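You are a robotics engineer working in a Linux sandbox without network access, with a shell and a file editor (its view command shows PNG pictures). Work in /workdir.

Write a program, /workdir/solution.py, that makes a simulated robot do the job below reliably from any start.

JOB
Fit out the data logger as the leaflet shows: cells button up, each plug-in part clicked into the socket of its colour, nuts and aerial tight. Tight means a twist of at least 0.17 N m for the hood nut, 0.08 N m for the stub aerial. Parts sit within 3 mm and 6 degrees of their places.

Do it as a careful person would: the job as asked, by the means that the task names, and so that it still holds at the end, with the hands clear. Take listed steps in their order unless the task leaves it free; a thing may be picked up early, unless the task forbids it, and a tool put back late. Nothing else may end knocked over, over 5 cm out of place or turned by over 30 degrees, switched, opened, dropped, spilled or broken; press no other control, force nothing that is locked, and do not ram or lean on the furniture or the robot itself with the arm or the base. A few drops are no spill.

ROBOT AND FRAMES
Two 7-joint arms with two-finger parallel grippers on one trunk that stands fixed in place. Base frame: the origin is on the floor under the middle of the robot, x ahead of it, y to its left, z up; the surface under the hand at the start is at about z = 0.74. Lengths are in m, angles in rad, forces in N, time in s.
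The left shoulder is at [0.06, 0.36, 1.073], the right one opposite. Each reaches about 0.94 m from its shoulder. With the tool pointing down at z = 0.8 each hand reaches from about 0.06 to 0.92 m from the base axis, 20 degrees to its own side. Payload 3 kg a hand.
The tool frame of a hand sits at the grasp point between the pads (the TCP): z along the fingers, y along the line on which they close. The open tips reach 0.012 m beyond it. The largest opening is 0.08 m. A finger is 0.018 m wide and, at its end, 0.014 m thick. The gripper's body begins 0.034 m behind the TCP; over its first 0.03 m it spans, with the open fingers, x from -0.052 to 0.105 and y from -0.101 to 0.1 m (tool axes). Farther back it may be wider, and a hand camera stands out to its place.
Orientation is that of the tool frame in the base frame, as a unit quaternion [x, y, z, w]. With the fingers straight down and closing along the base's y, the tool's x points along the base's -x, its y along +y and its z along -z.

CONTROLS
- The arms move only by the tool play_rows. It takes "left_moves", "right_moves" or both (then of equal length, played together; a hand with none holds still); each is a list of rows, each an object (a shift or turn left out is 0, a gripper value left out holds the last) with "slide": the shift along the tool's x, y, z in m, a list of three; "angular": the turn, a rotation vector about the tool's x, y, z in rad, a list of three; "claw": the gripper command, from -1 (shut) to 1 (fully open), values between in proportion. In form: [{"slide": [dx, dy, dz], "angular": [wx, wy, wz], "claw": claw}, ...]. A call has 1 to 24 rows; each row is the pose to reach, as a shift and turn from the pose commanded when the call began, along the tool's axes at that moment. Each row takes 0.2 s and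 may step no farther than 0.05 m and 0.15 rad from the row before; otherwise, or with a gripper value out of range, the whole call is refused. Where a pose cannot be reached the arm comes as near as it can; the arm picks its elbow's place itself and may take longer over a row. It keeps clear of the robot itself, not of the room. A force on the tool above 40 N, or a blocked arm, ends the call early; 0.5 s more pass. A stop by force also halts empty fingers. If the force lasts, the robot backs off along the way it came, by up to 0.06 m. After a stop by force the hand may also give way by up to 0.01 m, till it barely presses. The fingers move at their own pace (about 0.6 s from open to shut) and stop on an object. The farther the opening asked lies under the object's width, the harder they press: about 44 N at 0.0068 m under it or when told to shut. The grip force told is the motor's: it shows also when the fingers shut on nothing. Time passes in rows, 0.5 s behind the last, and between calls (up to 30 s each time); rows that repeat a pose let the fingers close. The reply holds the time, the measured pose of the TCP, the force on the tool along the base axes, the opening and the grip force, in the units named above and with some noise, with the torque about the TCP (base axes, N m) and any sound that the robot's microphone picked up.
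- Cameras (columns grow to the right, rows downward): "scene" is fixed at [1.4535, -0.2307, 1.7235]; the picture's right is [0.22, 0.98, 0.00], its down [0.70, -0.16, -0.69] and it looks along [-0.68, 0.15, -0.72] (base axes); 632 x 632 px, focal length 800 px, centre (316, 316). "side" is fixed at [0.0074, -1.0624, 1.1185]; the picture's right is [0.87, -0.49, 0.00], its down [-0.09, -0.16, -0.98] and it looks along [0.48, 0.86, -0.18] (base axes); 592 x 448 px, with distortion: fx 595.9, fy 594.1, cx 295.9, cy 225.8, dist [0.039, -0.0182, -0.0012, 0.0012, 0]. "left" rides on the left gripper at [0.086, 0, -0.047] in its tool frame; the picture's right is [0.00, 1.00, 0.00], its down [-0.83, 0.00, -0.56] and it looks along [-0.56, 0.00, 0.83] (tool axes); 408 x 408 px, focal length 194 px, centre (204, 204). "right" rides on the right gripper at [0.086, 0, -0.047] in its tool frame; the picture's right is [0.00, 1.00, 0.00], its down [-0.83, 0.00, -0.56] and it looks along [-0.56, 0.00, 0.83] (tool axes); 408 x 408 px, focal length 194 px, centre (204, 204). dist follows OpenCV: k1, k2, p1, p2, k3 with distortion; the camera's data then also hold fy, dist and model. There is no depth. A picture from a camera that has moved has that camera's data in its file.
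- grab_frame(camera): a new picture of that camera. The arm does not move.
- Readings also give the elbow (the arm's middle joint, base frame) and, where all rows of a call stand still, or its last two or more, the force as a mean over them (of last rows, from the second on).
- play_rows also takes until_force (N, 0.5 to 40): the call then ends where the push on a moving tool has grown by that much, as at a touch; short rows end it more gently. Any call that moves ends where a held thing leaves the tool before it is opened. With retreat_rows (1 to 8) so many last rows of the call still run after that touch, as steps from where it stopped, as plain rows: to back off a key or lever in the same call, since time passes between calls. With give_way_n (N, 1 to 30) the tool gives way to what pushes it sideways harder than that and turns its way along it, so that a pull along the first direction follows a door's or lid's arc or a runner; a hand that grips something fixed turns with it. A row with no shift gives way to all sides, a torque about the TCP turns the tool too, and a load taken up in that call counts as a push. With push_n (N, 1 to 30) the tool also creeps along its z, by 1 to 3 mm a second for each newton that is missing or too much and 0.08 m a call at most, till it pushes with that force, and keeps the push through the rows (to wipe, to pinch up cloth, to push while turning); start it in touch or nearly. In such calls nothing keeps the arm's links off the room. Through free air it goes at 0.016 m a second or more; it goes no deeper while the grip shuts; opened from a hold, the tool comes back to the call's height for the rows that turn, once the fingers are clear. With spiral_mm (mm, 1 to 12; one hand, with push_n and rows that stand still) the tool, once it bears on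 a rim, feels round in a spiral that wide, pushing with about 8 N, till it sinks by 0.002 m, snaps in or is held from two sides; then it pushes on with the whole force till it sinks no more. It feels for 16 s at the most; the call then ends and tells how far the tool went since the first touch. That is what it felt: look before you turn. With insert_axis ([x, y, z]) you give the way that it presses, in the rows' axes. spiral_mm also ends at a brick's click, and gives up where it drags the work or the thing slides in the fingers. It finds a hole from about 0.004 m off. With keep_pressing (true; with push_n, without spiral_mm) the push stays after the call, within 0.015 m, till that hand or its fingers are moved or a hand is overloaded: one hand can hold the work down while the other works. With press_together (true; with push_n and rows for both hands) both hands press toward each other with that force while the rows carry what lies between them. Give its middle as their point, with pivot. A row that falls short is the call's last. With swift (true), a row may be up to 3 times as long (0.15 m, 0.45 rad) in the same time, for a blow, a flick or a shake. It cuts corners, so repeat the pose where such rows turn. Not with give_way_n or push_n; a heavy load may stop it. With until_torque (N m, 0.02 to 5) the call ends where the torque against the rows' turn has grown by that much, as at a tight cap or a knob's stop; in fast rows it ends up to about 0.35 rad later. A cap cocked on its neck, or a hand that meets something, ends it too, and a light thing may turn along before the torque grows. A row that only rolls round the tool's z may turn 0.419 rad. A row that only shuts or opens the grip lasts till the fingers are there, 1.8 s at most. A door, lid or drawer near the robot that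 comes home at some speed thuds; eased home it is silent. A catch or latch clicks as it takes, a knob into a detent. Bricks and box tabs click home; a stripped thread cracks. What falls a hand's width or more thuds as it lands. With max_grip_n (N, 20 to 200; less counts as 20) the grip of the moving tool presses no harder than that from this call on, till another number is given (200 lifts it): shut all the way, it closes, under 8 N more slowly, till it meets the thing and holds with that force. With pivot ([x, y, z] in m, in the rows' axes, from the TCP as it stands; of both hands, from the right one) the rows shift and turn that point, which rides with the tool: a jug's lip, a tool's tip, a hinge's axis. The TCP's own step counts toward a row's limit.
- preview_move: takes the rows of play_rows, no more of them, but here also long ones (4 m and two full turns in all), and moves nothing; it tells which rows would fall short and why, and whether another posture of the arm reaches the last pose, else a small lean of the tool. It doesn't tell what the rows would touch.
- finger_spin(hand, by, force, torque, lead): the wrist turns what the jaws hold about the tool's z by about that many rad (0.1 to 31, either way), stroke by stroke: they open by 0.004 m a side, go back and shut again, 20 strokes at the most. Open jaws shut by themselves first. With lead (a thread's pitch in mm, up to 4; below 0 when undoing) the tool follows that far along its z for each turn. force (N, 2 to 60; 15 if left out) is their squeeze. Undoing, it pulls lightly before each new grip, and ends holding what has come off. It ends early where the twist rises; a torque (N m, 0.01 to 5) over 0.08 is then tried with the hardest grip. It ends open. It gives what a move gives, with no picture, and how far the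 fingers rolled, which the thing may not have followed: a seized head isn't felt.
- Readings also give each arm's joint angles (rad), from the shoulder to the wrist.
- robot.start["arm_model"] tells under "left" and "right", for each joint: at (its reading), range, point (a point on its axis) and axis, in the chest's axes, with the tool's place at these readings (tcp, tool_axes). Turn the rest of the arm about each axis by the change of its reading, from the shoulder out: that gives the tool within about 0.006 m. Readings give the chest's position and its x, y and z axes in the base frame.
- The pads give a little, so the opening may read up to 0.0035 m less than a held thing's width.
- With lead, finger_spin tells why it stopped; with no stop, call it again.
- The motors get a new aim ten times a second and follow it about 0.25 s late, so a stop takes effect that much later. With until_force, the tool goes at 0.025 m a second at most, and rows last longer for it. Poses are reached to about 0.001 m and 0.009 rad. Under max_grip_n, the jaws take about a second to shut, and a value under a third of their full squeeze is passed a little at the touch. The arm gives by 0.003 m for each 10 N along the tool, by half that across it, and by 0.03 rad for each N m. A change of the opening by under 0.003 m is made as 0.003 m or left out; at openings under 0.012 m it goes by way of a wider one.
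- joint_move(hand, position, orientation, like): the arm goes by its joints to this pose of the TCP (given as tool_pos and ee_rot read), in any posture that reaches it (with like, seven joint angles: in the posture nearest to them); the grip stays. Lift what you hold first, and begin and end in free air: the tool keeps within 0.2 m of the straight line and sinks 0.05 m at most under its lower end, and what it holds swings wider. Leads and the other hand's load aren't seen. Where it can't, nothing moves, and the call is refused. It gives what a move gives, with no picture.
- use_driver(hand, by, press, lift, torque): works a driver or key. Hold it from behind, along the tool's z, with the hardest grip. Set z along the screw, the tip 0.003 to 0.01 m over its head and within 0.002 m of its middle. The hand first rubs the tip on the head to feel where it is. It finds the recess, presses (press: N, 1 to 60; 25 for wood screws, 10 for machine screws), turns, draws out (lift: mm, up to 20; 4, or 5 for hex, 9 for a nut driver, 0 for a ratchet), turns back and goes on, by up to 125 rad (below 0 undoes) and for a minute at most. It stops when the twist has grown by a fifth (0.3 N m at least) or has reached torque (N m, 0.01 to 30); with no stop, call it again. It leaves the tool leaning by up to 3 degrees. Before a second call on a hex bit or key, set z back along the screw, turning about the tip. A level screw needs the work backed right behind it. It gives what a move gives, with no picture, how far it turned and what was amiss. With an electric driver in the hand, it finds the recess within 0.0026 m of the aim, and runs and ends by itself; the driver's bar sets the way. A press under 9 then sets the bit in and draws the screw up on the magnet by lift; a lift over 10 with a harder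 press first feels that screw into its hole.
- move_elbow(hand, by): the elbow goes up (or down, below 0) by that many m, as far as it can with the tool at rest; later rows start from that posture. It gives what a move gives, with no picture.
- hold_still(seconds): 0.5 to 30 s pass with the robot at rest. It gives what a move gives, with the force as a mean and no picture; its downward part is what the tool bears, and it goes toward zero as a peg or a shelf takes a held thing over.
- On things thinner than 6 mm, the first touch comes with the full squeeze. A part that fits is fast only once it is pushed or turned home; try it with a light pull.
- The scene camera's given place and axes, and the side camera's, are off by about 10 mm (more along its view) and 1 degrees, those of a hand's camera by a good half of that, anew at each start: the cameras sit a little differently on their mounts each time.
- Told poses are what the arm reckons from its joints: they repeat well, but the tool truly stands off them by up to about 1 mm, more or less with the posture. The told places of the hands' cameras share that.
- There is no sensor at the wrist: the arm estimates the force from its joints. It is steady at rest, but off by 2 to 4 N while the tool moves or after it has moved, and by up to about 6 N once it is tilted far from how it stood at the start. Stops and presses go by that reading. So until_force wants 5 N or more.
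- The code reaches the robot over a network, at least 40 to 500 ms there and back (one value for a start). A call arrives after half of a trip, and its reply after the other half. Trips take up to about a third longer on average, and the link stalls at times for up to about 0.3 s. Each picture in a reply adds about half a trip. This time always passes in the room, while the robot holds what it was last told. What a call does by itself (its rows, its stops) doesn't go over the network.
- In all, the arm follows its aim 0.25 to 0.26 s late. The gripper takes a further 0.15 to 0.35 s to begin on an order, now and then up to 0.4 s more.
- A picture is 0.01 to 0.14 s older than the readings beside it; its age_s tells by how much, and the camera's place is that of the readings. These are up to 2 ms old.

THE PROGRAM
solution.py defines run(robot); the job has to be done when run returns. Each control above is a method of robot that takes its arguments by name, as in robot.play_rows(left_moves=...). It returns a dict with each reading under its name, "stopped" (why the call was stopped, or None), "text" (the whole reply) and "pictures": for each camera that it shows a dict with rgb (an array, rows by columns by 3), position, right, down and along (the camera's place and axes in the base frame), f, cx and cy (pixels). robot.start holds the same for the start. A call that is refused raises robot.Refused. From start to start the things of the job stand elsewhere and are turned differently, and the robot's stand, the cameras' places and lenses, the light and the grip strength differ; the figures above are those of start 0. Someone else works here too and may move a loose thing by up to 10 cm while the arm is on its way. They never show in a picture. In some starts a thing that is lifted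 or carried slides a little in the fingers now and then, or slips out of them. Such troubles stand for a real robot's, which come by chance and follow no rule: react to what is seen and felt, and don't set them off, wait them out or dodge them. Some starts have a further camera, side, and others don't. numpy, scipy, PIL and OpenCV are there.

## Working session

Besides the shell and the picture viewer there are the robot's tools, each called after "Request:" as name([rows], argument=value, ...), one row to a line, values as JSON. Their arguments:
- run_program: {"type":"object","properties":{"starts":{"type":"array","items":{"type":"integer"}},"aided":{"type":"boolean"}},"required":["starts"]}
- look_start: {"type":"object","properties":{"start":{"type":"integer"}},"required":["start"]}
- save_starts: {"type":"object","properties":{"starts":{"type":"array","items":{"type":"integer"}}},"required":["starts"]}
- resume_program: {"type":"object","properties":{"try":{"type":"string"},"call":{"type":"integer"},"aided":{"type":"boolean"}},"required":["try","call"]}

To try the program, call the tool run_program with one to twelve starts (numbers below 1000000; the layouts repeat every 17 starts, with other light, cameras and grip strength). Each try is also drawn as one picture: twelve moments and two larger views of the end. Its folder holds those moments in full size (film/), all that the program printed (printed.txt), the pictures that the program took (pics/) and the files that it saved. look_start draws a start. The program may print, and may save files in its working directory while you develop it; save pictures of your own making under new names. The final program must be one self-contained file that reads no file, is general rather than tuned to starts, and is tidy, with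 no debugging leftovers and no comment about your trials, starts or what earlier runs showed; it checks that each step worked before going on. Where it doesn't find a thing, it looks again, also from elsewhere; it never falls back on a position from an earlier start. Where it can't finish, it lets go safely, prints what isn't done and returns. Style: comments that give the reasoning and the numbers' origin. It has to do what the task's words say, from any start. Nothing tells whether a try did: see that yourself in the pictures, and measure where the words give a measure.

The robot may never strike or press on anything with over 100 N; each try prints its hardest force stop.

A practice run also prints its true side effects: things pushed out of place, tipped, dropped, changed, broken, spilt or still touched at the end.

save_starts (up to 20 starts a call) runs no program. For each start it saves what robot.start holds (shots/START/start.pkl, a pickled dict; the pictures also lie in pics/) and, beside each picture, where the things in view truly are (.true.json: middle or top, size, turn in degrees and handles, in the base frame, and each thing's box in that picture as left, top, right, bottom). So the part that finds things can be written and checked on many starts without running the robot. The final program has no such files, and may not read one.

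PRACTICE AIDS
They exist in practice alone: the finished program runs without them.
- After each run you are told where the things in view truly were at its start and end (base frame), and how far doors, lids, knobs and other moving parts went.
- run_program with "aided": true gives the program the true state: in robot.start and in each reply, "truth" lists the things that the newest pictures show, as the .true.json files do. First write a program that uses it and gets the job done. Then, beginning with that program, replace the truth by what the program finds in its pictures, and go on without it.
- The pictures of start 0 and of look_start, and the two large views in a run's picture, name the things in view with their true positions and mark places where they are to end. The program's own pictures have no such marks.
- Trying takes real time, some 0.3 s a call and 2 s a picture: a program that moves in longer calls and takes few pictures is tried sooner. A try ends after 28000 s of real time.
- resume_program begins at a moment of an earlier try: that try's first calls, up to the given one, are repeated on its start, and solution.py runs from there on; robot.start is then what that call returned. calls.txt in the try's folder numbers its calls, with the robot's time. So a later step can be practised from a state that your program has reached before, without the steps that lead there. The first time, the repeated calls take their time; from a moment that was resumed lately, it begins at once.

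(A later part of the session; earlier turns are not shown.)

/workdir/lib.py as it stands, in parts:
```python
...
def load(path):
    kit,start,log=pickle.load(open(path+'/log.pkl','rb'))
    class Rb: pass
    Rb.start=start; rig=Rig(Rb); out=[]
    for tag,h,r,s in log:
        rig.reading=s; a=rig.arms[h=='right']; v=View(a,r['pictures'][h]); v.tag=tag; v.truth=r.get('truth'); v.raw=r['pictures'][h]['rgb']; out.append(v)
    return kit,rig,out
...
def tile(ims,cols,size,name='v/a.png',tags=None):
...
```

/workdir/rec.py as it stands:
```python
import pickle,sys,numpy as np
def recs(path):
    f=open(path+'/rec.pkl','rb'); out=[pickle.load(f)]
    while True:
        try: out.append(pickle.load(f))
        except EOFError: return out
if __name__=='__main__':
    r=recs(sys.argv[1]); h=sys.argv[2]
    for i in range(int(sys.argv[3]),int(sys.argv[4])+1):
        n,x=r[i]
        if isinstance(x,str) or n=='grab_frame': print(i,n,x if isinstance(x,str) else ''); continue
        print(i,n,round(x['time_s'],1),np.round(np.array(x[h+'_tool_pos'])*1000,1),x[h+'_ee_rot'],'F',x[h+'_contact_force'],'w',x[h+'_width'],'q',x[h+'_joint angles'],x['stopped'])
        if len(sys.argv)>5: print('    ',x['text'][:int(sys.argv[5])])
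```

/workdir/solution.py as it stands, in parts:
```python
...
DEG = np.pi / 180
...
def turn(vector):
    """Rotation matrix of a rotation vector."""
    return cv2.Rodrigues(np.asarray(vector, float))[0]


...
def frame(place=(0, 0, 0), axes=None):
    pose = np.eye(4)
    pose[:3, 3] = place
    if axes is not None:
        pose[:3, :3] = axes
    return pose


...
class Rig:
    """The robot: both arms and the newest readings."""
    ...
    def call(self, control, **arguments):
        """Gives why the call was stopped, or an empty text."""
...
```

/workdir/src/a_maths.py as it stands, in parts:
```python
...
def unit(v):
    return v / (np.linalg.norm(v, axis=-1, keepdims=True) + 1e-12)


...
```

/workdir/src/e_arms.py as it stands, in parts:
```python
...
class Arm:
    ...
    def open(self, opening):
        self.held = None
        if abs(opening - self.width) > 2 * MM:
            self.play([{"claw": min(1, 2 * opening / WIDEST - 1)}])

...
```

View /workdir/v/a.png

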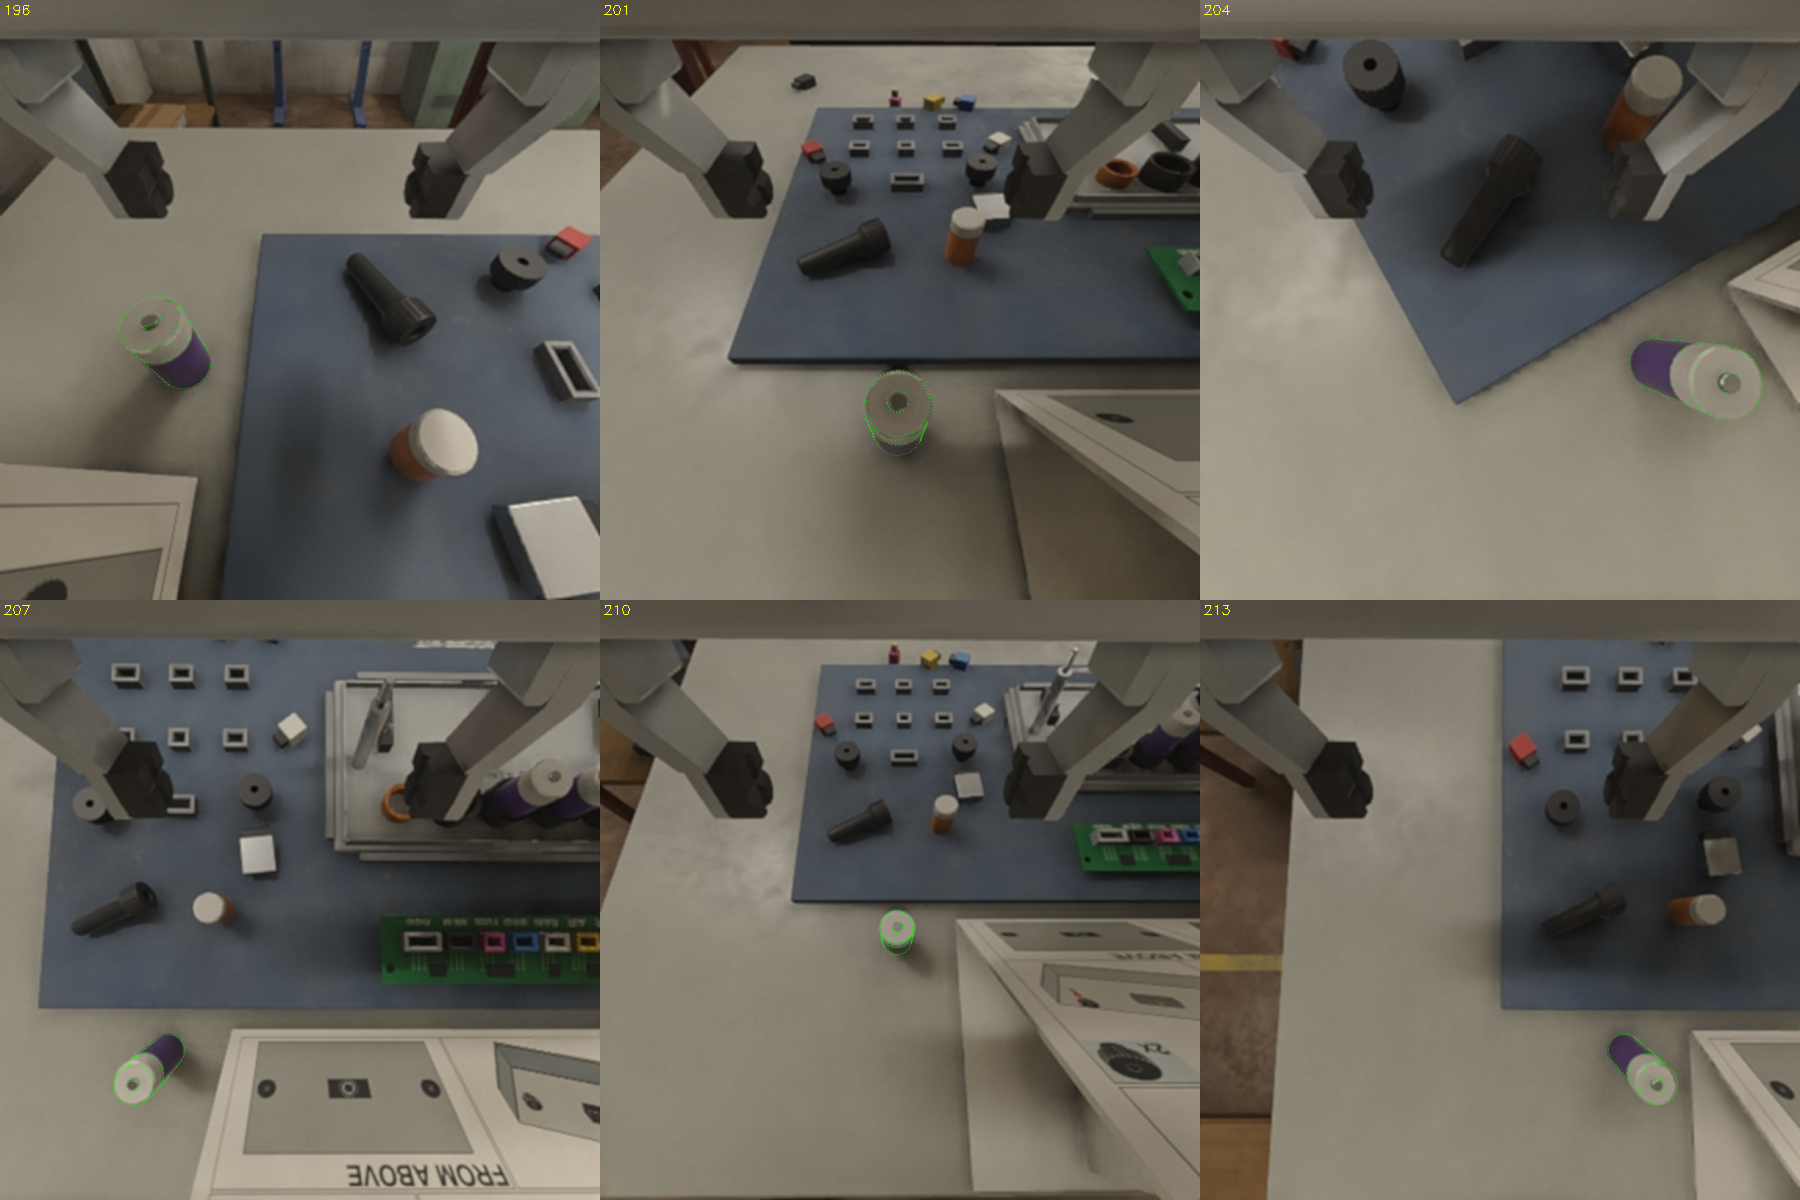

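```bash
cd /workdir && ls runs/016_start11/film runs/016_start6/film; python rec.py runs/016_start11 left 1000 1014 | cut -c1-260; awk '/STEP hood/{p=1} p' runs/016_start6/log.txt | sed 's/  */ /g; s/stopped in row.*\[\] //' | cut -c1-260 | head -30; tail -20 runs/016_start11/printed.txt | cut -c1-300
```

```text
runs/016_start11/film:
00_0s.png
01_53s.png
02_89s.png
03_189s.png
04_298s.png
05_410s.png
06_629s.png
07_817s.png
08_1011s.png
09_1247s.png
10_1458s.png
11_1770s.png

runs/016_start6/film:
00_0s.png
01_40s.png
02_116s.png
03_171s.png
04_239s.png
05_331s.png
06_505s.png
07_696s.png
08_857s.png
09_1002s.png
10_1233s.png
11_1398s.png
1000 hold_still 1745.5 [622.8 117.8 937.3] [0.655, 0.755, -0.001, 0.0] F [-1.3, 0.2, 0.8] w 0.0 q [0.401, 0.347, 0.005, 1.962, 0.0, 0.833, -1.023] None
1001 play_rows 1747.2 [622.8 117.8 937.3] [0.655, 0.755, -0.001, 0.0] F [-1.3, 0.2, 0.8] w 0.0796 q [0.401, 0.347, 0.005, 1.962, 0.0, 0.833, -1.023] None
1002 joint_move 1749.3 [ 483.3  172.  1132.6] [0.706, 0.708, 0.002, 0.001] F [-1.0, 0.4, -0.5] w 0.0796 q [0.389, -0.297, 0.028, 2.232, 0.005, 1.204, -1.155] None
1003 hold_still 1750.7 [ 483.5  171.9 1132.6] [0.706, 0.708, 0.002, -0.001] F [-1.1, 0.4, -0.4] w 0.0796 q [0.389, -0.295, 0.028, 2.231, 0.005, 1.206, -1.155] None
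1004 grab_frame 
1005 joint_move 1753.9 [ 542.8  136.7 1153.7] [0.71, 0.703, 0.024, -0.024] F [-2.2, 0.1, 0.4] w 0.0796 q [0.394, -0.077, 0.058, 1.939, -0.059, 1.307, -1.114] stopped (left hand): the arm was blocked (hand on something outside); the commanded pose is now the me
1006 joint_move 1755.6 [ 483.3  172.6 1132.7] [0.705, 0.709, 0.001, 0.001] F [-1.7, -0.1, -1.1] w 0.0796 q [0.384, -0.297, 0.03, 2.234, 0.007, 1.203, -1.155] None
1007 hold_still 1756.9 [ 483.4  172.1 1132.4] [0.706, 0.708, 0.001, 0.0] F [-1.4, 0.1, -0.8] w 0.0796 q [0.384, -0.295, 0.03, 2.232, 0.007, 1.204, -1.155] None
1008 grab_frame 
1009 joint_move 1760.5 [ 540.7  137.  1155. ] [0.714, 0.699, 0.023, -0.028] F [-1.3, 0.8, 0.5] w 0.0796 q [0.391, -0.077, 0.061, 1.936, -0.058, 1.323, -1.122] stopped (left hand): the arm was blocked (hand on something outside); the commanded pose is now the m
1010 joint_move 1762.0 [ 483.4  172.3 1132.6] [0.706, 0.708, 0.002, 0.001] F [-0.8, 0.6, -0.7] w 0.0796 q [0.38, -0.297, 0.035, 2.232, 0.009, 1.203, -1.159] None
1011 hold_still 1763.3 [ 483.5  172.2 1132.5] [0.706, 0.708, 0.001, 0.0] F [-0.8, 0.5, -0.6] w 0.0796 q [0.38, -0.297, 0.035, 2.231, 0.007, 1.204, -1.159] None
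1012 grab_frame 
1013 joint_move 1767.2 [ 540.7  135.9 1155.4] [0.714, 0.699, 0.024, -0.028] F [-0.8, -1.5, 0.6] w 0.0796 q [0.387, -0.077, 0.068, 1.934, -0.061, 1.321, -1.121] stopped (left hand): the arm was blocked (hand on something outside); the commanded pose is now the 
1014 joint_move 1769.9 [339.2 470.2 999.8] [-0.003, 1.0, 0.002, 0.001] F [-0.9, -0.7, -0.3] w 0.0796 q [-0.368, -0.726, -0.007, 2.922, -0.009, 0.942, -0.363] None
[1350.4 c898 p183] STEP hood cpu 125
[1361.8 c908 p186] inspect 3 hood [695.2 254.2 750.7] q 0.50 ERR [ 0.2 -0.7 -0.1] tilt 0/0 moved 0.5
[1361.8 c908 p186] pick hood left fit cost 0.2/0.0 yaw 0 lean 0 w 24/33 at [695.2 254.4 830.2]
[1368.2 c912 p187] track hood moved [ 0.6 0.5 0.2 -0. -0.1 0. ] q 0.37 ERR [ 0.8 -0.2 0. ] tilt 0/0
[1376.7 c918 p187] TEST DROP hood [693.5 122.1 932.1]
[1381.1 c921 p187] TROUBLE in travel : the hood has left the fingers
[1387.2 c926 p188] call joint_move {'hand': 'left'} -> stopped (left hand): the arm was blocked; the commanded pose is now the measured one [] [ 643.5 152.1 1135.5] F [1.6, 1.1, -1.9] w 0.08
[1387.2 c926 p188] TROUBLE in travel : stopped (left hand): the arm was blocked; the commanded pose is now the measured one
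[1391.1 c930 p189] call joint_move {'hand': 'left'} -> stopped (left hand): the arm was blocked; the commanded pose is now the measured one [] [ 636.8 157.4 1136.4] F [1.7, 0.9, -1.3] w 0.08
[1391.1 c930 p189] TROUBLE in travel : stopped (left hand): the arm was blocked; the commanded pose is now the measured one
[1394.8 c934 p190] call joint_move {'hand': 'left'} -> stopped (left hand): the force on the tool passed its limit at 40 N (the readings are from after the stop); the commanded pose is now the measured one [] [ 629. 164.5 1138.4] F [0.0, -0.7, -2.0] w 0.08
[1394.8 c934 p190] TROUBLE in travel : stopped (left hand): the force on the tool passed its limit at 40 N (the readings are from after the stop); the commanded pose is now the measured one
[1394.8 c934 p190] SKIPPED hood
[1397.6 c935 p190] END cpu 127
SKIPPED hood
Giving up, as dev stop. Not done: hood, nut 1, nut 2, aerial.
```

View /workdir/runs/016_start11/film.png

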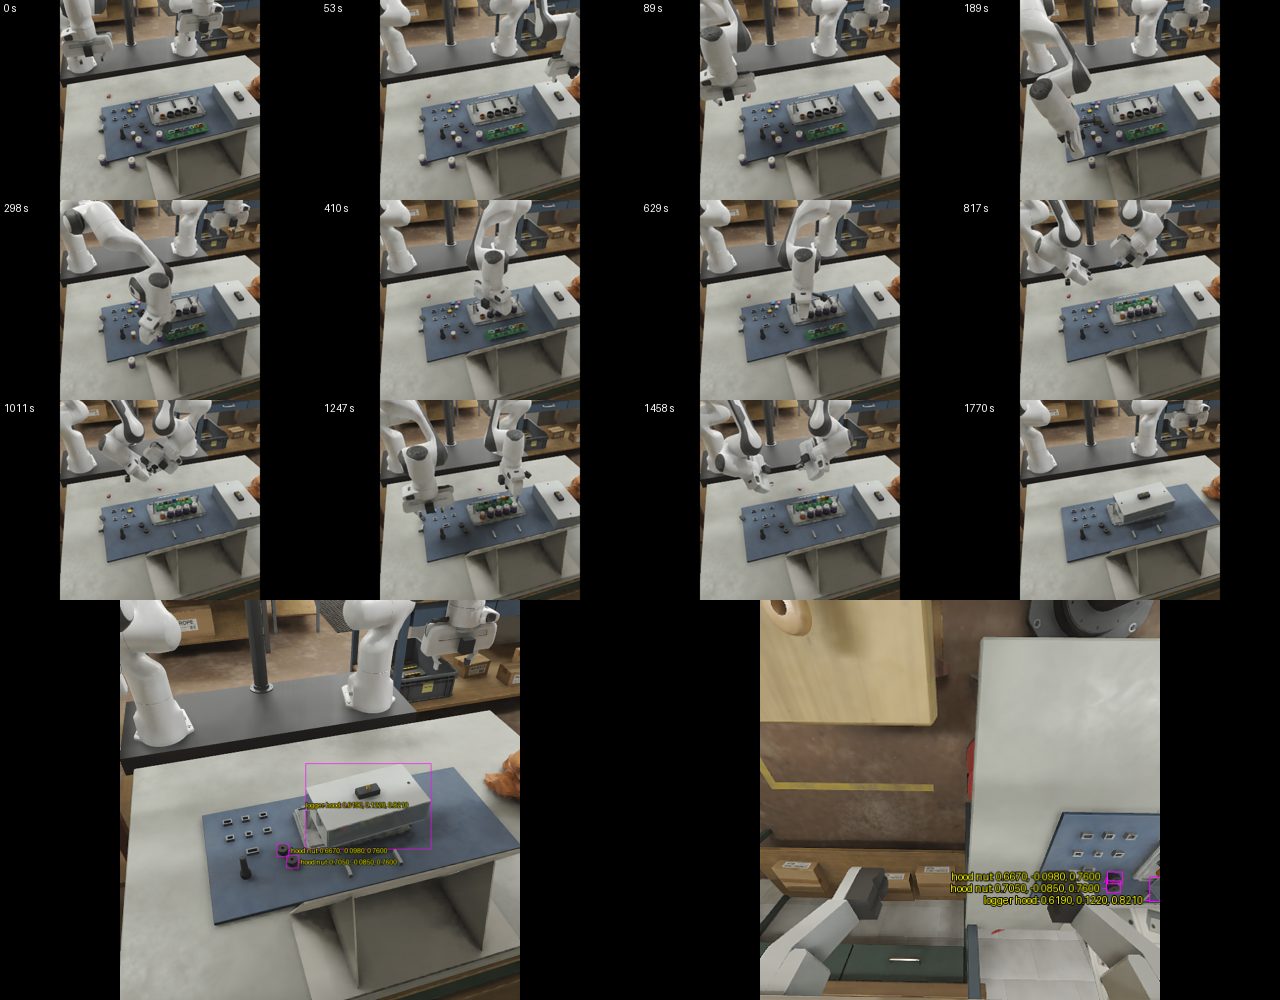

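```bash
cd /workdir && ls shots/*/pics/*side*.png | head -20; python - <<'E'
import cv2,glob,numpy as np
fs=sorted(glob.glob('/workdir/shots/*/pics/*side*.png'))[:6]
ims=[cv2.resize(cv2.imread(f),(592,448)) for f in fs]
for f,i in zip(fs,ims): cv2.putText(i,f.split('/')[3],(5,20),0,0.7,(0,255,255),2)
cv2.imwrite('/workdir/v/a.png',np.vstack([np.hstack(ims[:3]),np.hstack(ims[3:6])]))
E
```

```text
shots/0/pics/000_side.png
shots/1/pics/000_side.png
shots/10/pics/000_side.png
shots/11/pics/000_side.png
shots/12/pics/000_side.png
shots/13/pics/000_side.png
shots/14/pics/000_side.png
shots/15/pics/000_side.png
shots/16/pics/000_side.png
shots/2/pics/000_side.png
shots/3/pics/000_side.png
shots/4/pics/000_side.png
shots/5/pics/000_side.png
shots/6/pics/000_side.png
shots/7/pics/000_side.png
shots/8/pics/000_side.png
shots/9/pics/000_side.png
```

View /workdir/v/a.png

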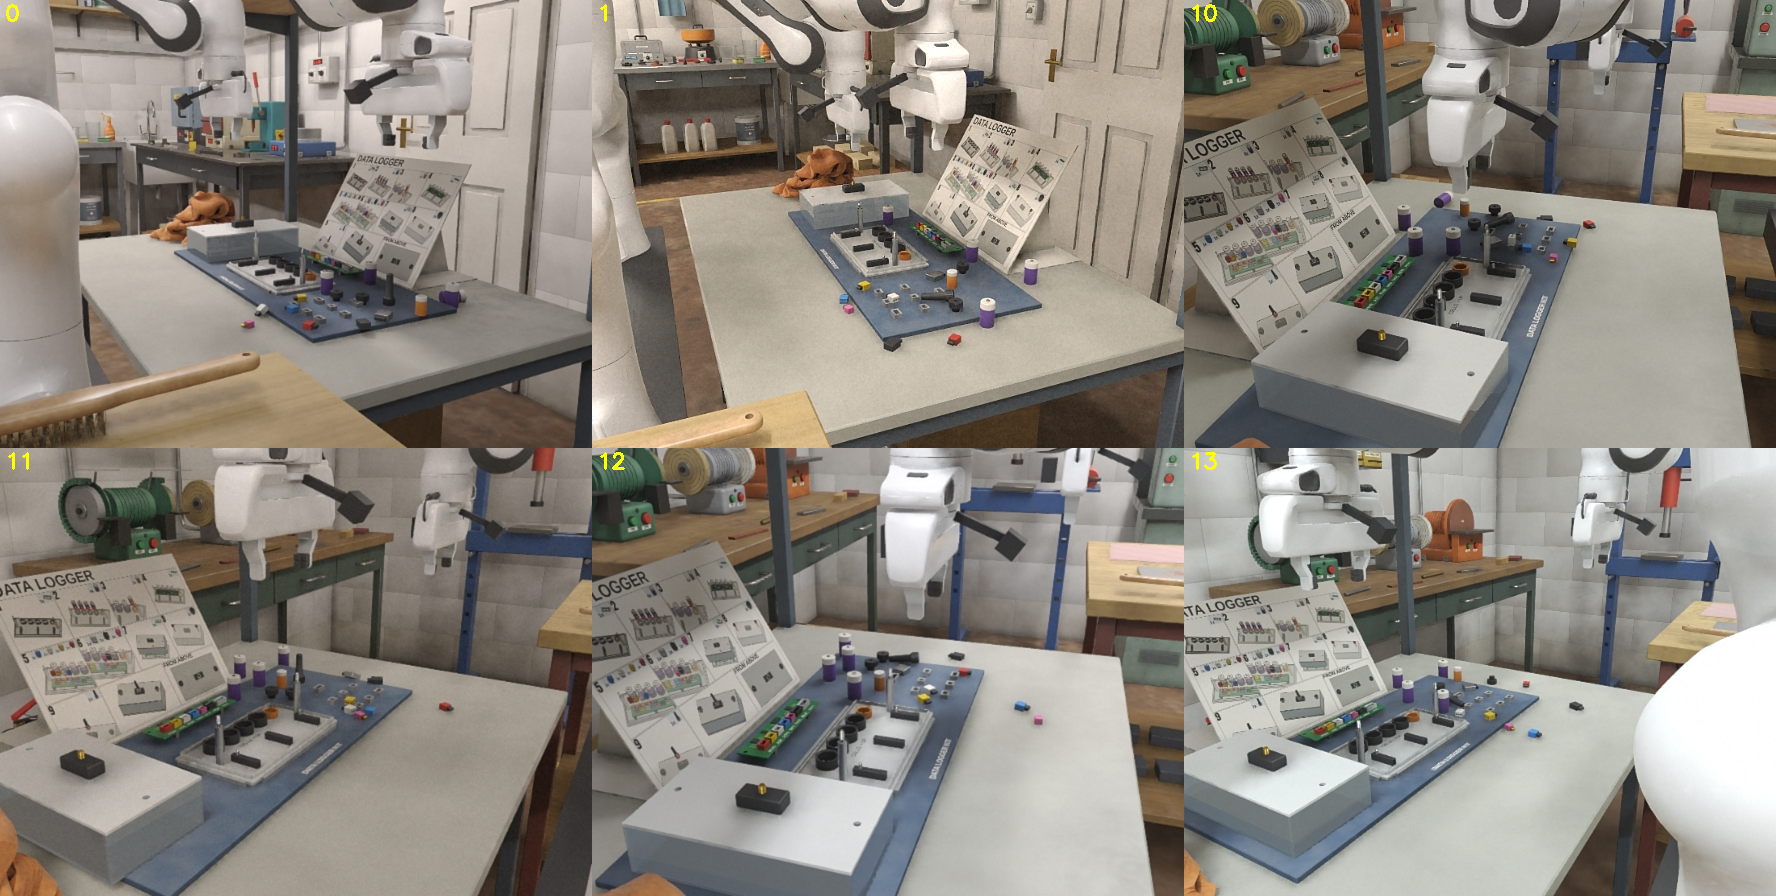

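```bash
cd /workdir && python - <<'E'
import cv2,glob,numpy as np,json
fs=sorted(glob.glob('/workdir/shots/*/pics/*side*.png'))
rows=[]
for f in fs:
    j=json.load(open(f[:-4]+'.json'))
    h=cv2.imread(f).shape[0]
    al=np.array(j['along']);dn=np.array(j['down']); top=al-dn*j['cy']/j.get('f',j.get('fx'))
    rows.append((np.degrees(np.arcsin(top[2]/np.linalg.norm(top))),f,np.round(j['position'],2)))
rows.sort(key=lambda r:-r[0])
for r in rows: print(r)
ims=[cv2.resize(cv2.imread(r[1]),(888,672),interpolation=cv2.INTER_CUBIC) for r in rows[:4]]
cv2.imwrite('/workdir/v/a.png',np.vstack([np.hstack(ims[:2]),np.hstack(ims[2:4])]))
E
```

```text
(np.float64(12.043067839317178), '/workdir/shots/5/pics/000_side.png', array([ 0.24, -0.8 ,  1.09]))
(np.float64(11.862013697746317), '/workdir/shots/3/pics/000_side.png', array([0.27, 0.79, 1.06]))
(np.float64(10.162433142982795), '/workdir/shots/0/pics/000_side.png', array([ 0.01, -1.06,  1.12]))
(np.float64(10.085431257828612), '/workdir/shots/9/pics/000_side.png', array([-0.07, -1.05,  1.1 ]))
(np.float64(6.169364154032884), '/workdir/shots/8/pics/000_side.png', array([ 0.11, -0.81,  1.09]))
(np.float64(5.320431804325297), '/workdir/shots/13/pics/000_side.png', array([0.09, 0.68, 1.18]))
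(np.float64(4.612298701434389), '/workdir/shots/4/pics/000_side.png', array([0.44, 0.91, 1.1 ]))
(np.float64(4.552387199248476), '/workdir/shots/7/pics/000_side.png', array([-0.26, -1.04,  1.2 ]))
(np.float64(3.6038451085708774), '/workdir/shots/2/pics/000_side.png', array([0.34, 0.88, 1.14]))
(np.float64(1.7506901169829856), '/workdir/shots/11/pics/000_side.png', array([0.11, 0.82, 1.17]))
(np.float64(0.913701946466932), '/workdir/shots/1/pics/000_side.png', array([ 0.17, -1.09,  1.27]))
(np.float64(-2.3072576960902693), '/workdir/shots/16/pics/000_side.png', array([-0.06, -1.03,  1.33]))
(np.float64(-2.4998726192927485), '/workdir/shots/14/pics/000_side.png', array([0.32, 0.79, 1.24]))
(np.float64(-2.594678847920167), '/workdir/shots/12/pics/000_side.png', array([0.45, 0.81, 1.22]))
(np.float64(-3.3024786509620196), '/workdir/shots/10/pics/000_side.png', array([0.4 , 0.85, 1.24]))
(np.float64(-4.594905128271861), '/workdir/shots/6/pics/000_side.png', array([-0.29, -0.9 ,  1.41]))
(np.float64(-5.821150376812969), '/workdir/shots/15/pics/000_side.png', array([0.17, 0.7 , 1.28]))
```

View /workdir/v/a.png

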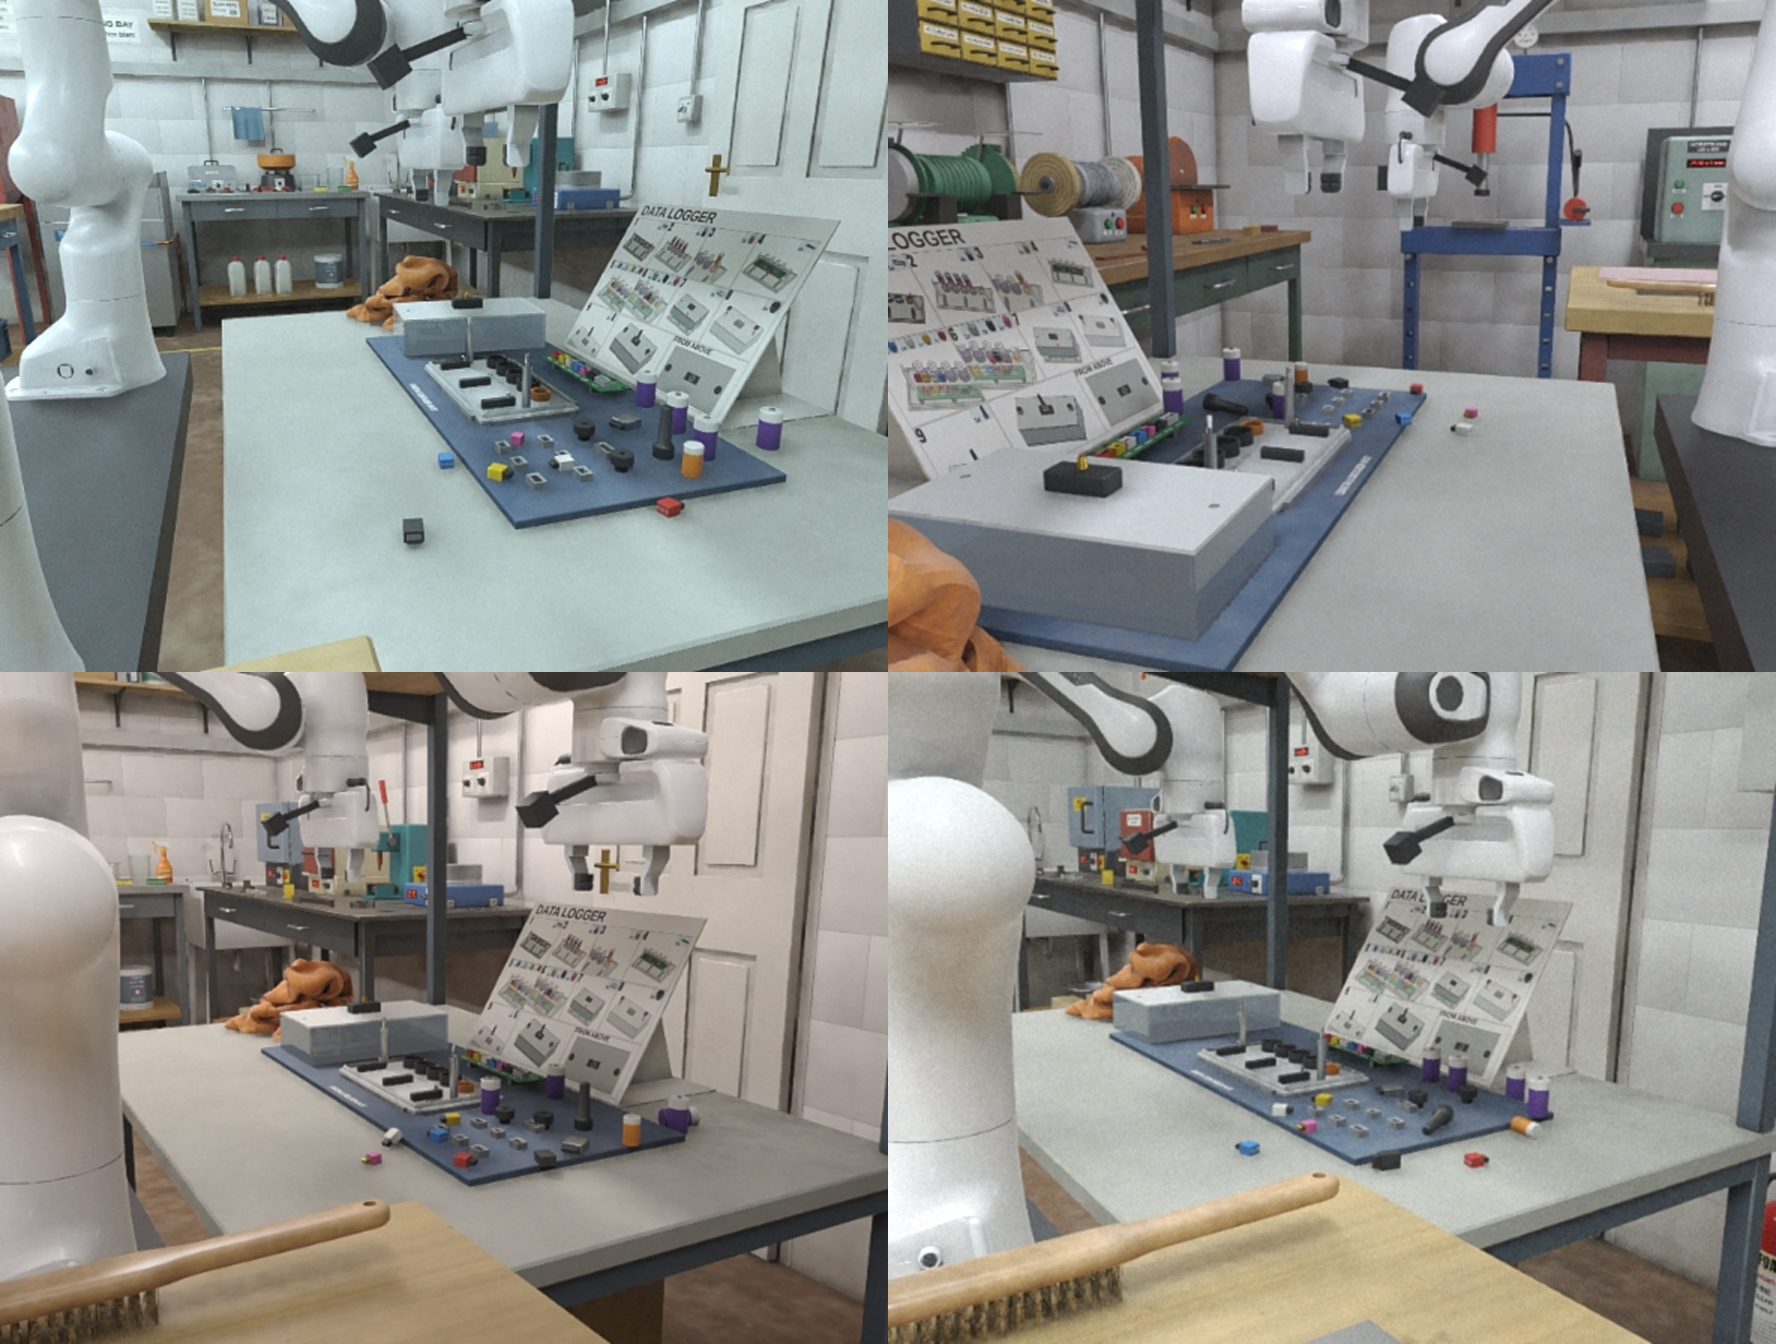

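```bash
cd /workdir && cat src/*.py > solution.py && cat >> solution.py <<'E'

def run(robot):
    import pickle
    rig=Rig(robot); out=[]
    for arm in rig.arms:
        s=arm.side
        for place,yaw,up in (((0.45,0.45*s,1.05),0,0),((0.5,0.35*s,0.98),0,10),((0.42,0.4*s,1.15),0,0)):
            z=turn(-up*DEG*Y)@X; x=s*Y
            pose=frame(place,np.transpose([x,np.cross(z,x),z]))
            try:
                rig.call('joint_move',hand=arm.name,position=list(place),orientation=Rotation.from_matrix(pose[:3,:3]).as_quat().tolist())
            except Trouble as e:
                print(e); continue
            rig.call('hold_still',seconds=0.5)
            out.append(robot.grab_frame(camera=arm.name)['pictures'][arm.name])
    pickle.dump(out,open('pics.pkl','wb'))
E
```

```text
(no output)
```

Request:
run_program(starts=[0,12])

```text
start 0: the program ran to its end; ended at 31 s after 18 calls; force stops 0; side effects: none; picture: runs/017_start0/film.png
truly, at the start (base frame, m): lithium cell middle [0.758, -0.058, 0.775], turned -147.0 degrees; lithium cell middle [0.636, -0.075, 0.775], turned 53.0 degrees; lithium cell middle [0.842, -0.219, 0.753], turned -106.0 degrees; lithium cell middle [0.82, -0.239, 0.765], turned 60.0 degrees; desiccant canister middle [0.718, -0.266, 0.768], turned 144.0 degrees; circuit board middle [0.757, 0.09, 0.768], turned -90.0 degrees; logger hood middle [0.645, 0.355, 0.797], turned 0.0 degrees; terminal plug middle [0.504, -0.233, 0.756], turned -149.0 degrees; terminal plug middle [0.563, -0.091, 0.756], turned 73.0 degrees; terminal plug middle [0.472, -0.103, 0.749], turned 100.0 degrees; terminal plug middle [0.518, -0.137, 0.756], turned 14.0 degrees; blade fuse middle [0.422, -0.151, 0.746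], turned 101.0 degrees; memory module middle [0.589, -0.264, 0.756], turned -16.0 degrees; radio module middle [0.642, -0.252, 0.756], turned 122.0 degrees; hood nut middle [0.628, -0.123, 0.76], turned -1.0 degrees; hood nut middle [0.66, -0.165, 0.76], turned 41.0 degrees
truly, at the end (base frame, m): lithium cell middle [0.758, -0.058, 0.775], turned -147.0 degrees; lithium cell middle [0.636, -0.075, 0.775], turned 53.0 degrees; lithium cell middle [0.842, -0.219, 0.753], turned -106.0 degrees; lithium cell middle [0.82, -0.239, 0.765], turned 60.0 degrees; desiccant canister middle [0.718, -0.266, 0.768], turned 144.0 degrees; circuit board middle [0.757, 0.09, 0.768], turned -90.0 degrees; logger hood middle [0.645, 0.355, 0.797], turned 0.0 degrees; terminal plug middle [0.504, -0.233, 0.756], turned -149.0 degrees; terminal plug middle [0.563, -0.091, 0.756], turned 73.0 degrees; terminal plug middle [0.472, -0.103, 0.749], turned 100.0 degrees; terminal plug middle [0.518, -0.137, 0.756], turned 14.0 degrees; blade fuse middle [0.422, -0.151, 0.746], turned 101.0 degrees; memory module middle [0.589, -0.264, 0.756], turned -16.0 degrees; radio module middle [0.642, -0.252, 0.756], turned 122.0 degrees; hood nut middle [0.628, -0.123, 0.76], turned -1.0 degrees; hood nut middle [0.66, -0.165, 0.76], turned 41.0 degrees

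start 12: the program ran to its end; ended at 29 s after 18 calls; force stops 0; side effects: none; picture: runs/017_start12/film.png
truly, at the start (base frame, m): lithium cell middle [0.79, -0.117, 0.775], turned 175.0 degrees; lithium cell middle [0.865, -0.18, 0.775], turned -90.0 degrees; lithium cell middle [0.846, -0.238, 0.775], turned 2.0 degrees; lithium cell middle [0.88, -0.307, 0.775], turned -87.0 degrees; desiccant canister middle [0.758, -0.165, 0.768], turned -74.0 degrees; circuit board middle [0.857, 0.04, 0.768], turned -90.0 degrees; logger hood middle [0.745, 0.305, 0.797], turned 0.0 degrees; terminal plug middle [0.618, -0.28, 0.756], turned 93.0 degrees; terminal plug middle [0.664, -0.134, 0.756], turned 49.0 degrees; terminal plug middle [0.663, -0.176, 0.756], turned 58.0 degrees; terminal plug middle [0.497, -0.179, 0.746], turned 72.0 degrees; blade fuse middle [0.467, -0.14, 0.746], turned -174.0 degrees; memory module middle [0.656, -0.386, 0.746], turned -106.0 degrees; radio module middle [0.741, -0.25, 0.756], turned -15.0 degrees; hood nut middle [0.804, -0.252, 0.76], turned 50.0 degrees; hood nut middle [0.793, -0.298, 0.76], turned -121.0 degrees
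truly, at the end (base frame, m): lithium cell middle [0.79, -0.117, 0.775], turned 175.0 degrees; lithium cell middle [0.865, -0.18, 0.775], turned -90.0 degrees; lithium cell middle [0.846, -0.238, 0.775], turned 2.0 degrees; lithium cell middle [0.88, -0.307, 0.775], turned -87.0 degrees; desiccant canister middle [0.758, -0.165, 0.768], turned -74.0 degrees; circuit board middle [0.857, 0.04, 0.768], turned -90.0 degrees; logger hood middle [0.745, 0.305, 0.797], turned 0.0 degrees; terminal plug middle [0.618, -0.28, 0.756], turned 93.0 degrees; terminal plug middle [0.664, -0.134, 0.756], turned 49.0 degrees; terminal plug middle [0.663, -0.176, 0.756], turned 58.0 degrees; terminal plug middle [0.497, -0.179, 0.746], turned 72.0 degrees; blade fuse middle [0.467, -0.14, 0.746], turned -174.0 degrees; memory module middle [0.656, -0.386, 0.746], turned -106.0 degrees; radio module middle [0.741, -0.25, 0.756], turned -15.0 degrees; hood nut middle [0.804, -0.252, 0.76], turned 50.0 degrees; hood nut middle [0.793, -0.298, 0.76], turned -121.0 degrees
```

```bash
cd /workdir && python - <<'E'
from lib import *
ims=[]
for n in (0,12):
    for p in pickle.load(open(f'runs/017_start{n}/pics.pkl','rb')):
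        print(n,np.round(p['position'],3),np.round(p['right'],2),np.round(p['down'],2),np.round(p['along'],2))
        ims.append(np.asarray(p['rgb'])[:,:,::-1].copy())
tile(ims,4,450,tags=range(len(ims)))
E
```

```text
0 [0.4  0.54 1.05] [-0. -0.  1.] [-0.56 -0.83 -0.  ] [ 0.83 -0.56  0.  ]
0 [0.45 0.44 0.97] [-0.18  0.    0.98] [-0.55 -0.83 -0.1 ] [ 0.81 -0.56  0.15]
0 [0.37 0.49 1.15] [-0.  0.  1.] [-0.56 -0.83  0.  ] [ 0.83 -0.56  0.  ]
0 [ 0.4  -0.54  1.05] [ 0. -0. -1.] [-0.56  0.83 -0.  ] [ 0.83  0.56 -0.  ]
0 [ 0.45 -0.44  0.97] [ 0.17 -0.   -0.98] [-0.56  0.82 -0.1 ] [0.81 0.57 0.14]
0 [ 0.37 -0.49  1.15] [ 0. -0. -1.] [-0.57  0.82 -0.  ] [0.82 0.57 0.  ]
12 [0.4  0.54 1.05] [-0. -0.  1.] [-0.56 -0.83 -0.  ] [ 0.83 -0.56 -0.  ]
12 [0.45 0.44 0.97] [-0.17 -0.    0.98] [-0.55 -0.83 -0.1 ] [ 0.81 -0.56  0.14]
12 [0.37 0.49 1.15] [ 0. -0.  1.] [-0.56 -0.83 -0.  ] [ 0.83 -0.56 -0.  ]
12 [ 0.4  -0.54  1.05] [ 0. -0. -1.] [-0.56  0.83 -0.  ] [0.83 0.56 0.  ]
12 [ 0.45 -0.44  0.97] [ 0.17  0.   -0.98] [-0.55  0.83 -0.1 ] [0.81 0.56 0.14]
12 [ 0.37 -0.49  1.15] [-0.  0. -1.] [-0.56  0.83  0.  ] [0.83 0.56 0.  ]
```

View /workdir/v/a.png

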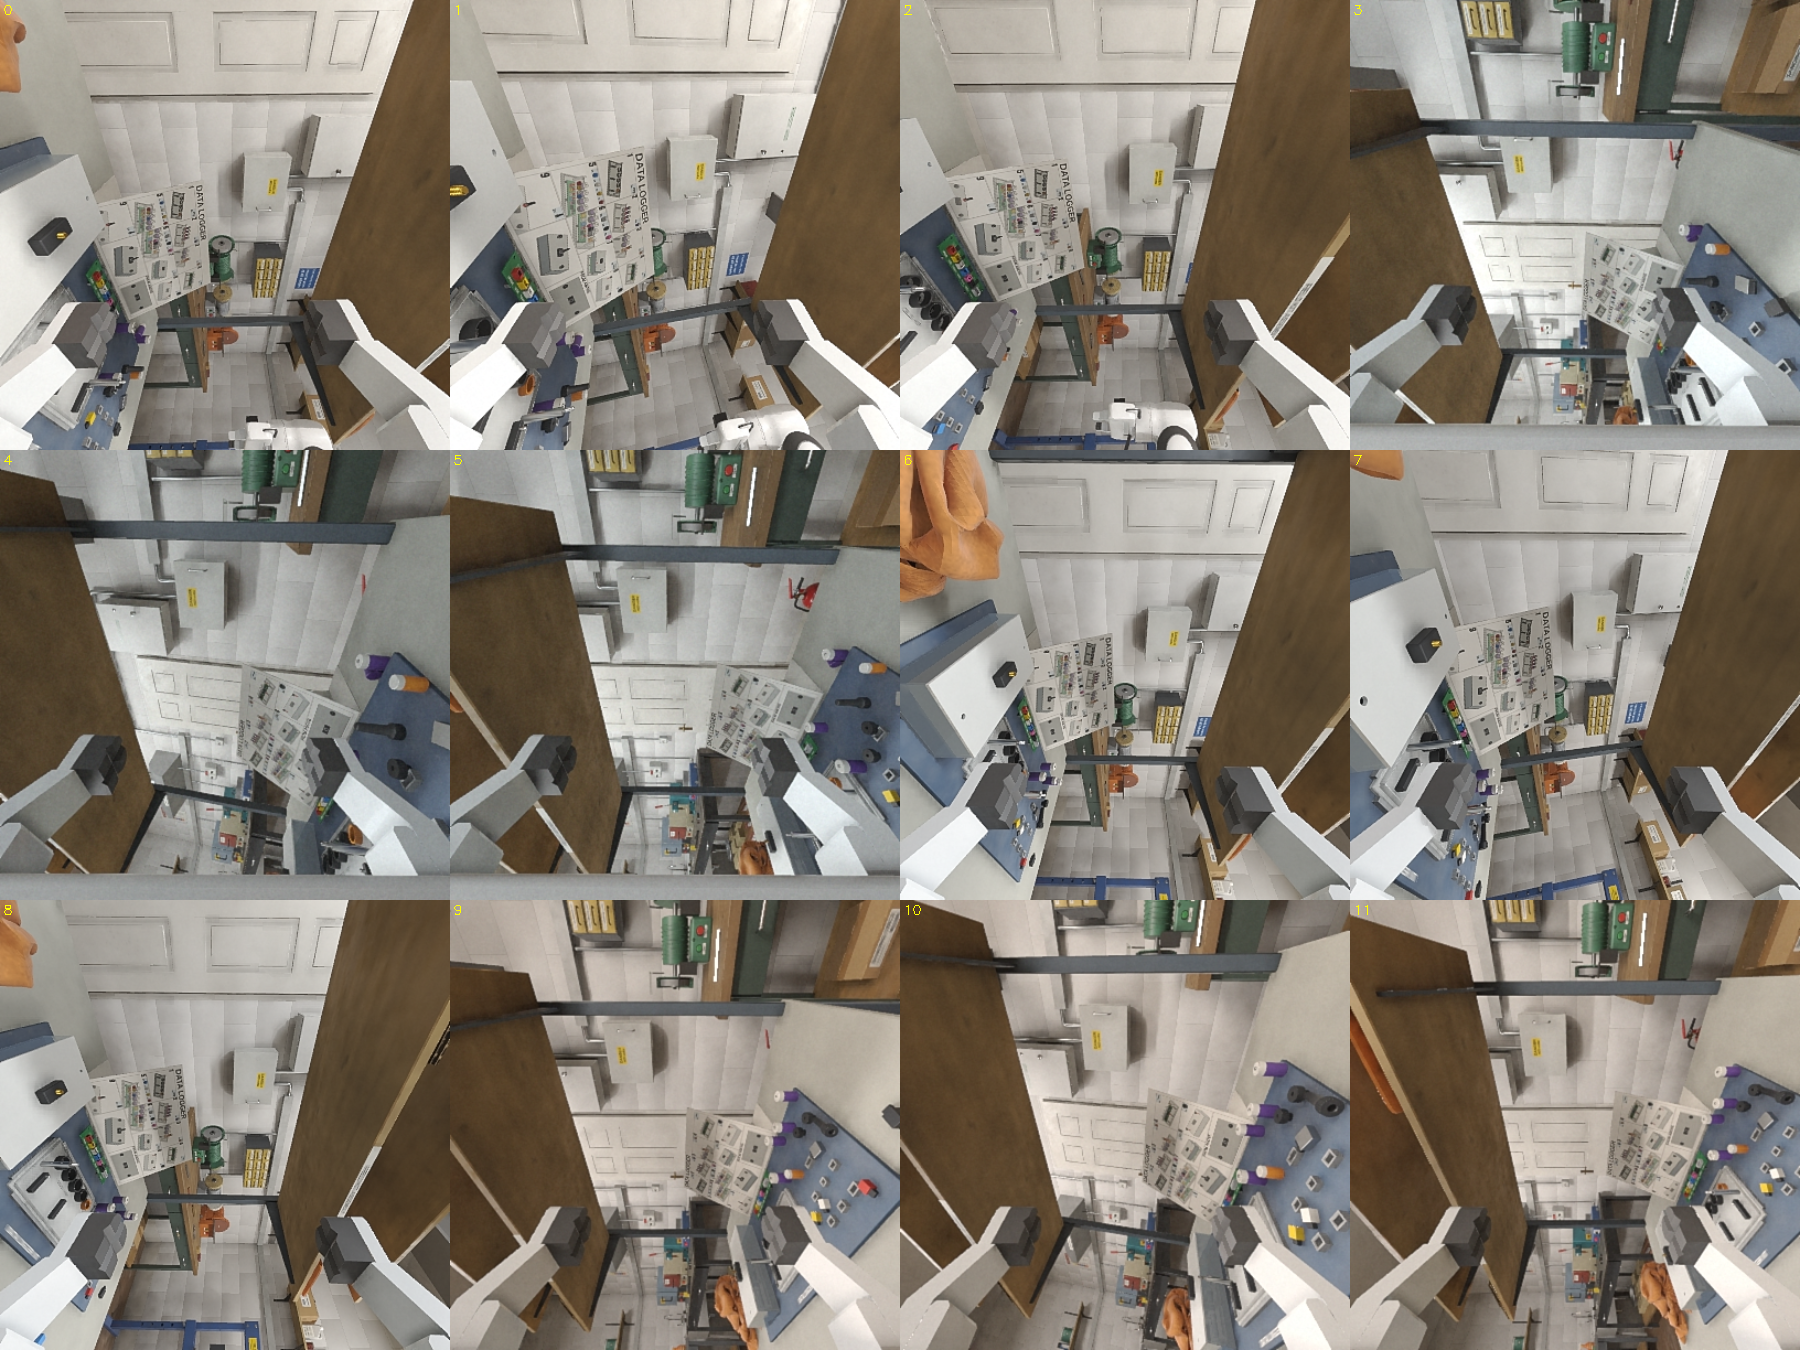

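```bash
cd /workdir && cat > t21.py <<'E'
from lib import *
P=[p for n in (0,12) for p in pickle.load(open(f'runs/017_start{n}/pics.pkl','rb'))]
k=408/450
def ray(i,u,v):
    p=P[i]; u=(u-450*(i%4))*k; v=(v-450*(i//4))*k
    return np.array(p['position']),np.array(p['along'])+np.array(p['right'])*(u-p['cx'])/p['f']+np.array(p['down'])*(v-p['cy'])/p['f']
def edge(obs):
    A=[];b=[]
    for o in obs:
        e,d=ray(*o); n=unit(np.array([-d[2],d[0]])); A.append(n); b.append(n@e[[0,2]])
    s=np.linalg.lstsq(np.array(A),np.array(b),rcond=None)[0]; return s,np.round((np.array(A)@s-b)*1000)
print('front 0',edge([(0,449,339),(2,1322,258),(2,1270,332),(3,1400,396),(5,452,687),(5,570,850),(4,5,793)]))
print('front 12',edge([(6,1330,725),(6,1283,785),(7,1765,722),(8,376,1146),(8,330,1215),(9,452,1128),(9,572,1300),(10,905,1140),(11,1352,957),(11,1452,1208)]))
print('back 0',edge([(0,403,3),(0,310,292),(2,1262,5),(2,1185,305),(1,832,40),(1,760,280),(3,1424,140),(3,1498,345),(5,565,562),(5,620,785)]))
print('back 12',edge([(6,1294,460),(6,1200,758),(8,353,905),(8,278,1190),(9,545,1020),(9,606,1228),(11,1476,997),(11,1528,1220)]))
E
python t21.py
```

```text
front 0 (array([0.59, 1.42]), array([ 4.,  5.,  6., -7., -4., -8.,  3.]))
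front 12 (array([0.69, 1.42]), array([ -9.,  -7.,  10.,  -9.,  12.,   7.,   0.,   1.,  13., -17.]))
back 0 (array([1.01, 1.44]), array([ 25.,  18.,   1.,  -0.,  10.,  -4., -13., -22.,  -2., -13.]))
back 12 (array([1.02, 1.4 ]), array([  0.,   1., -20.,  12.,  10.,  -5.,  -3.,   5.]))
```

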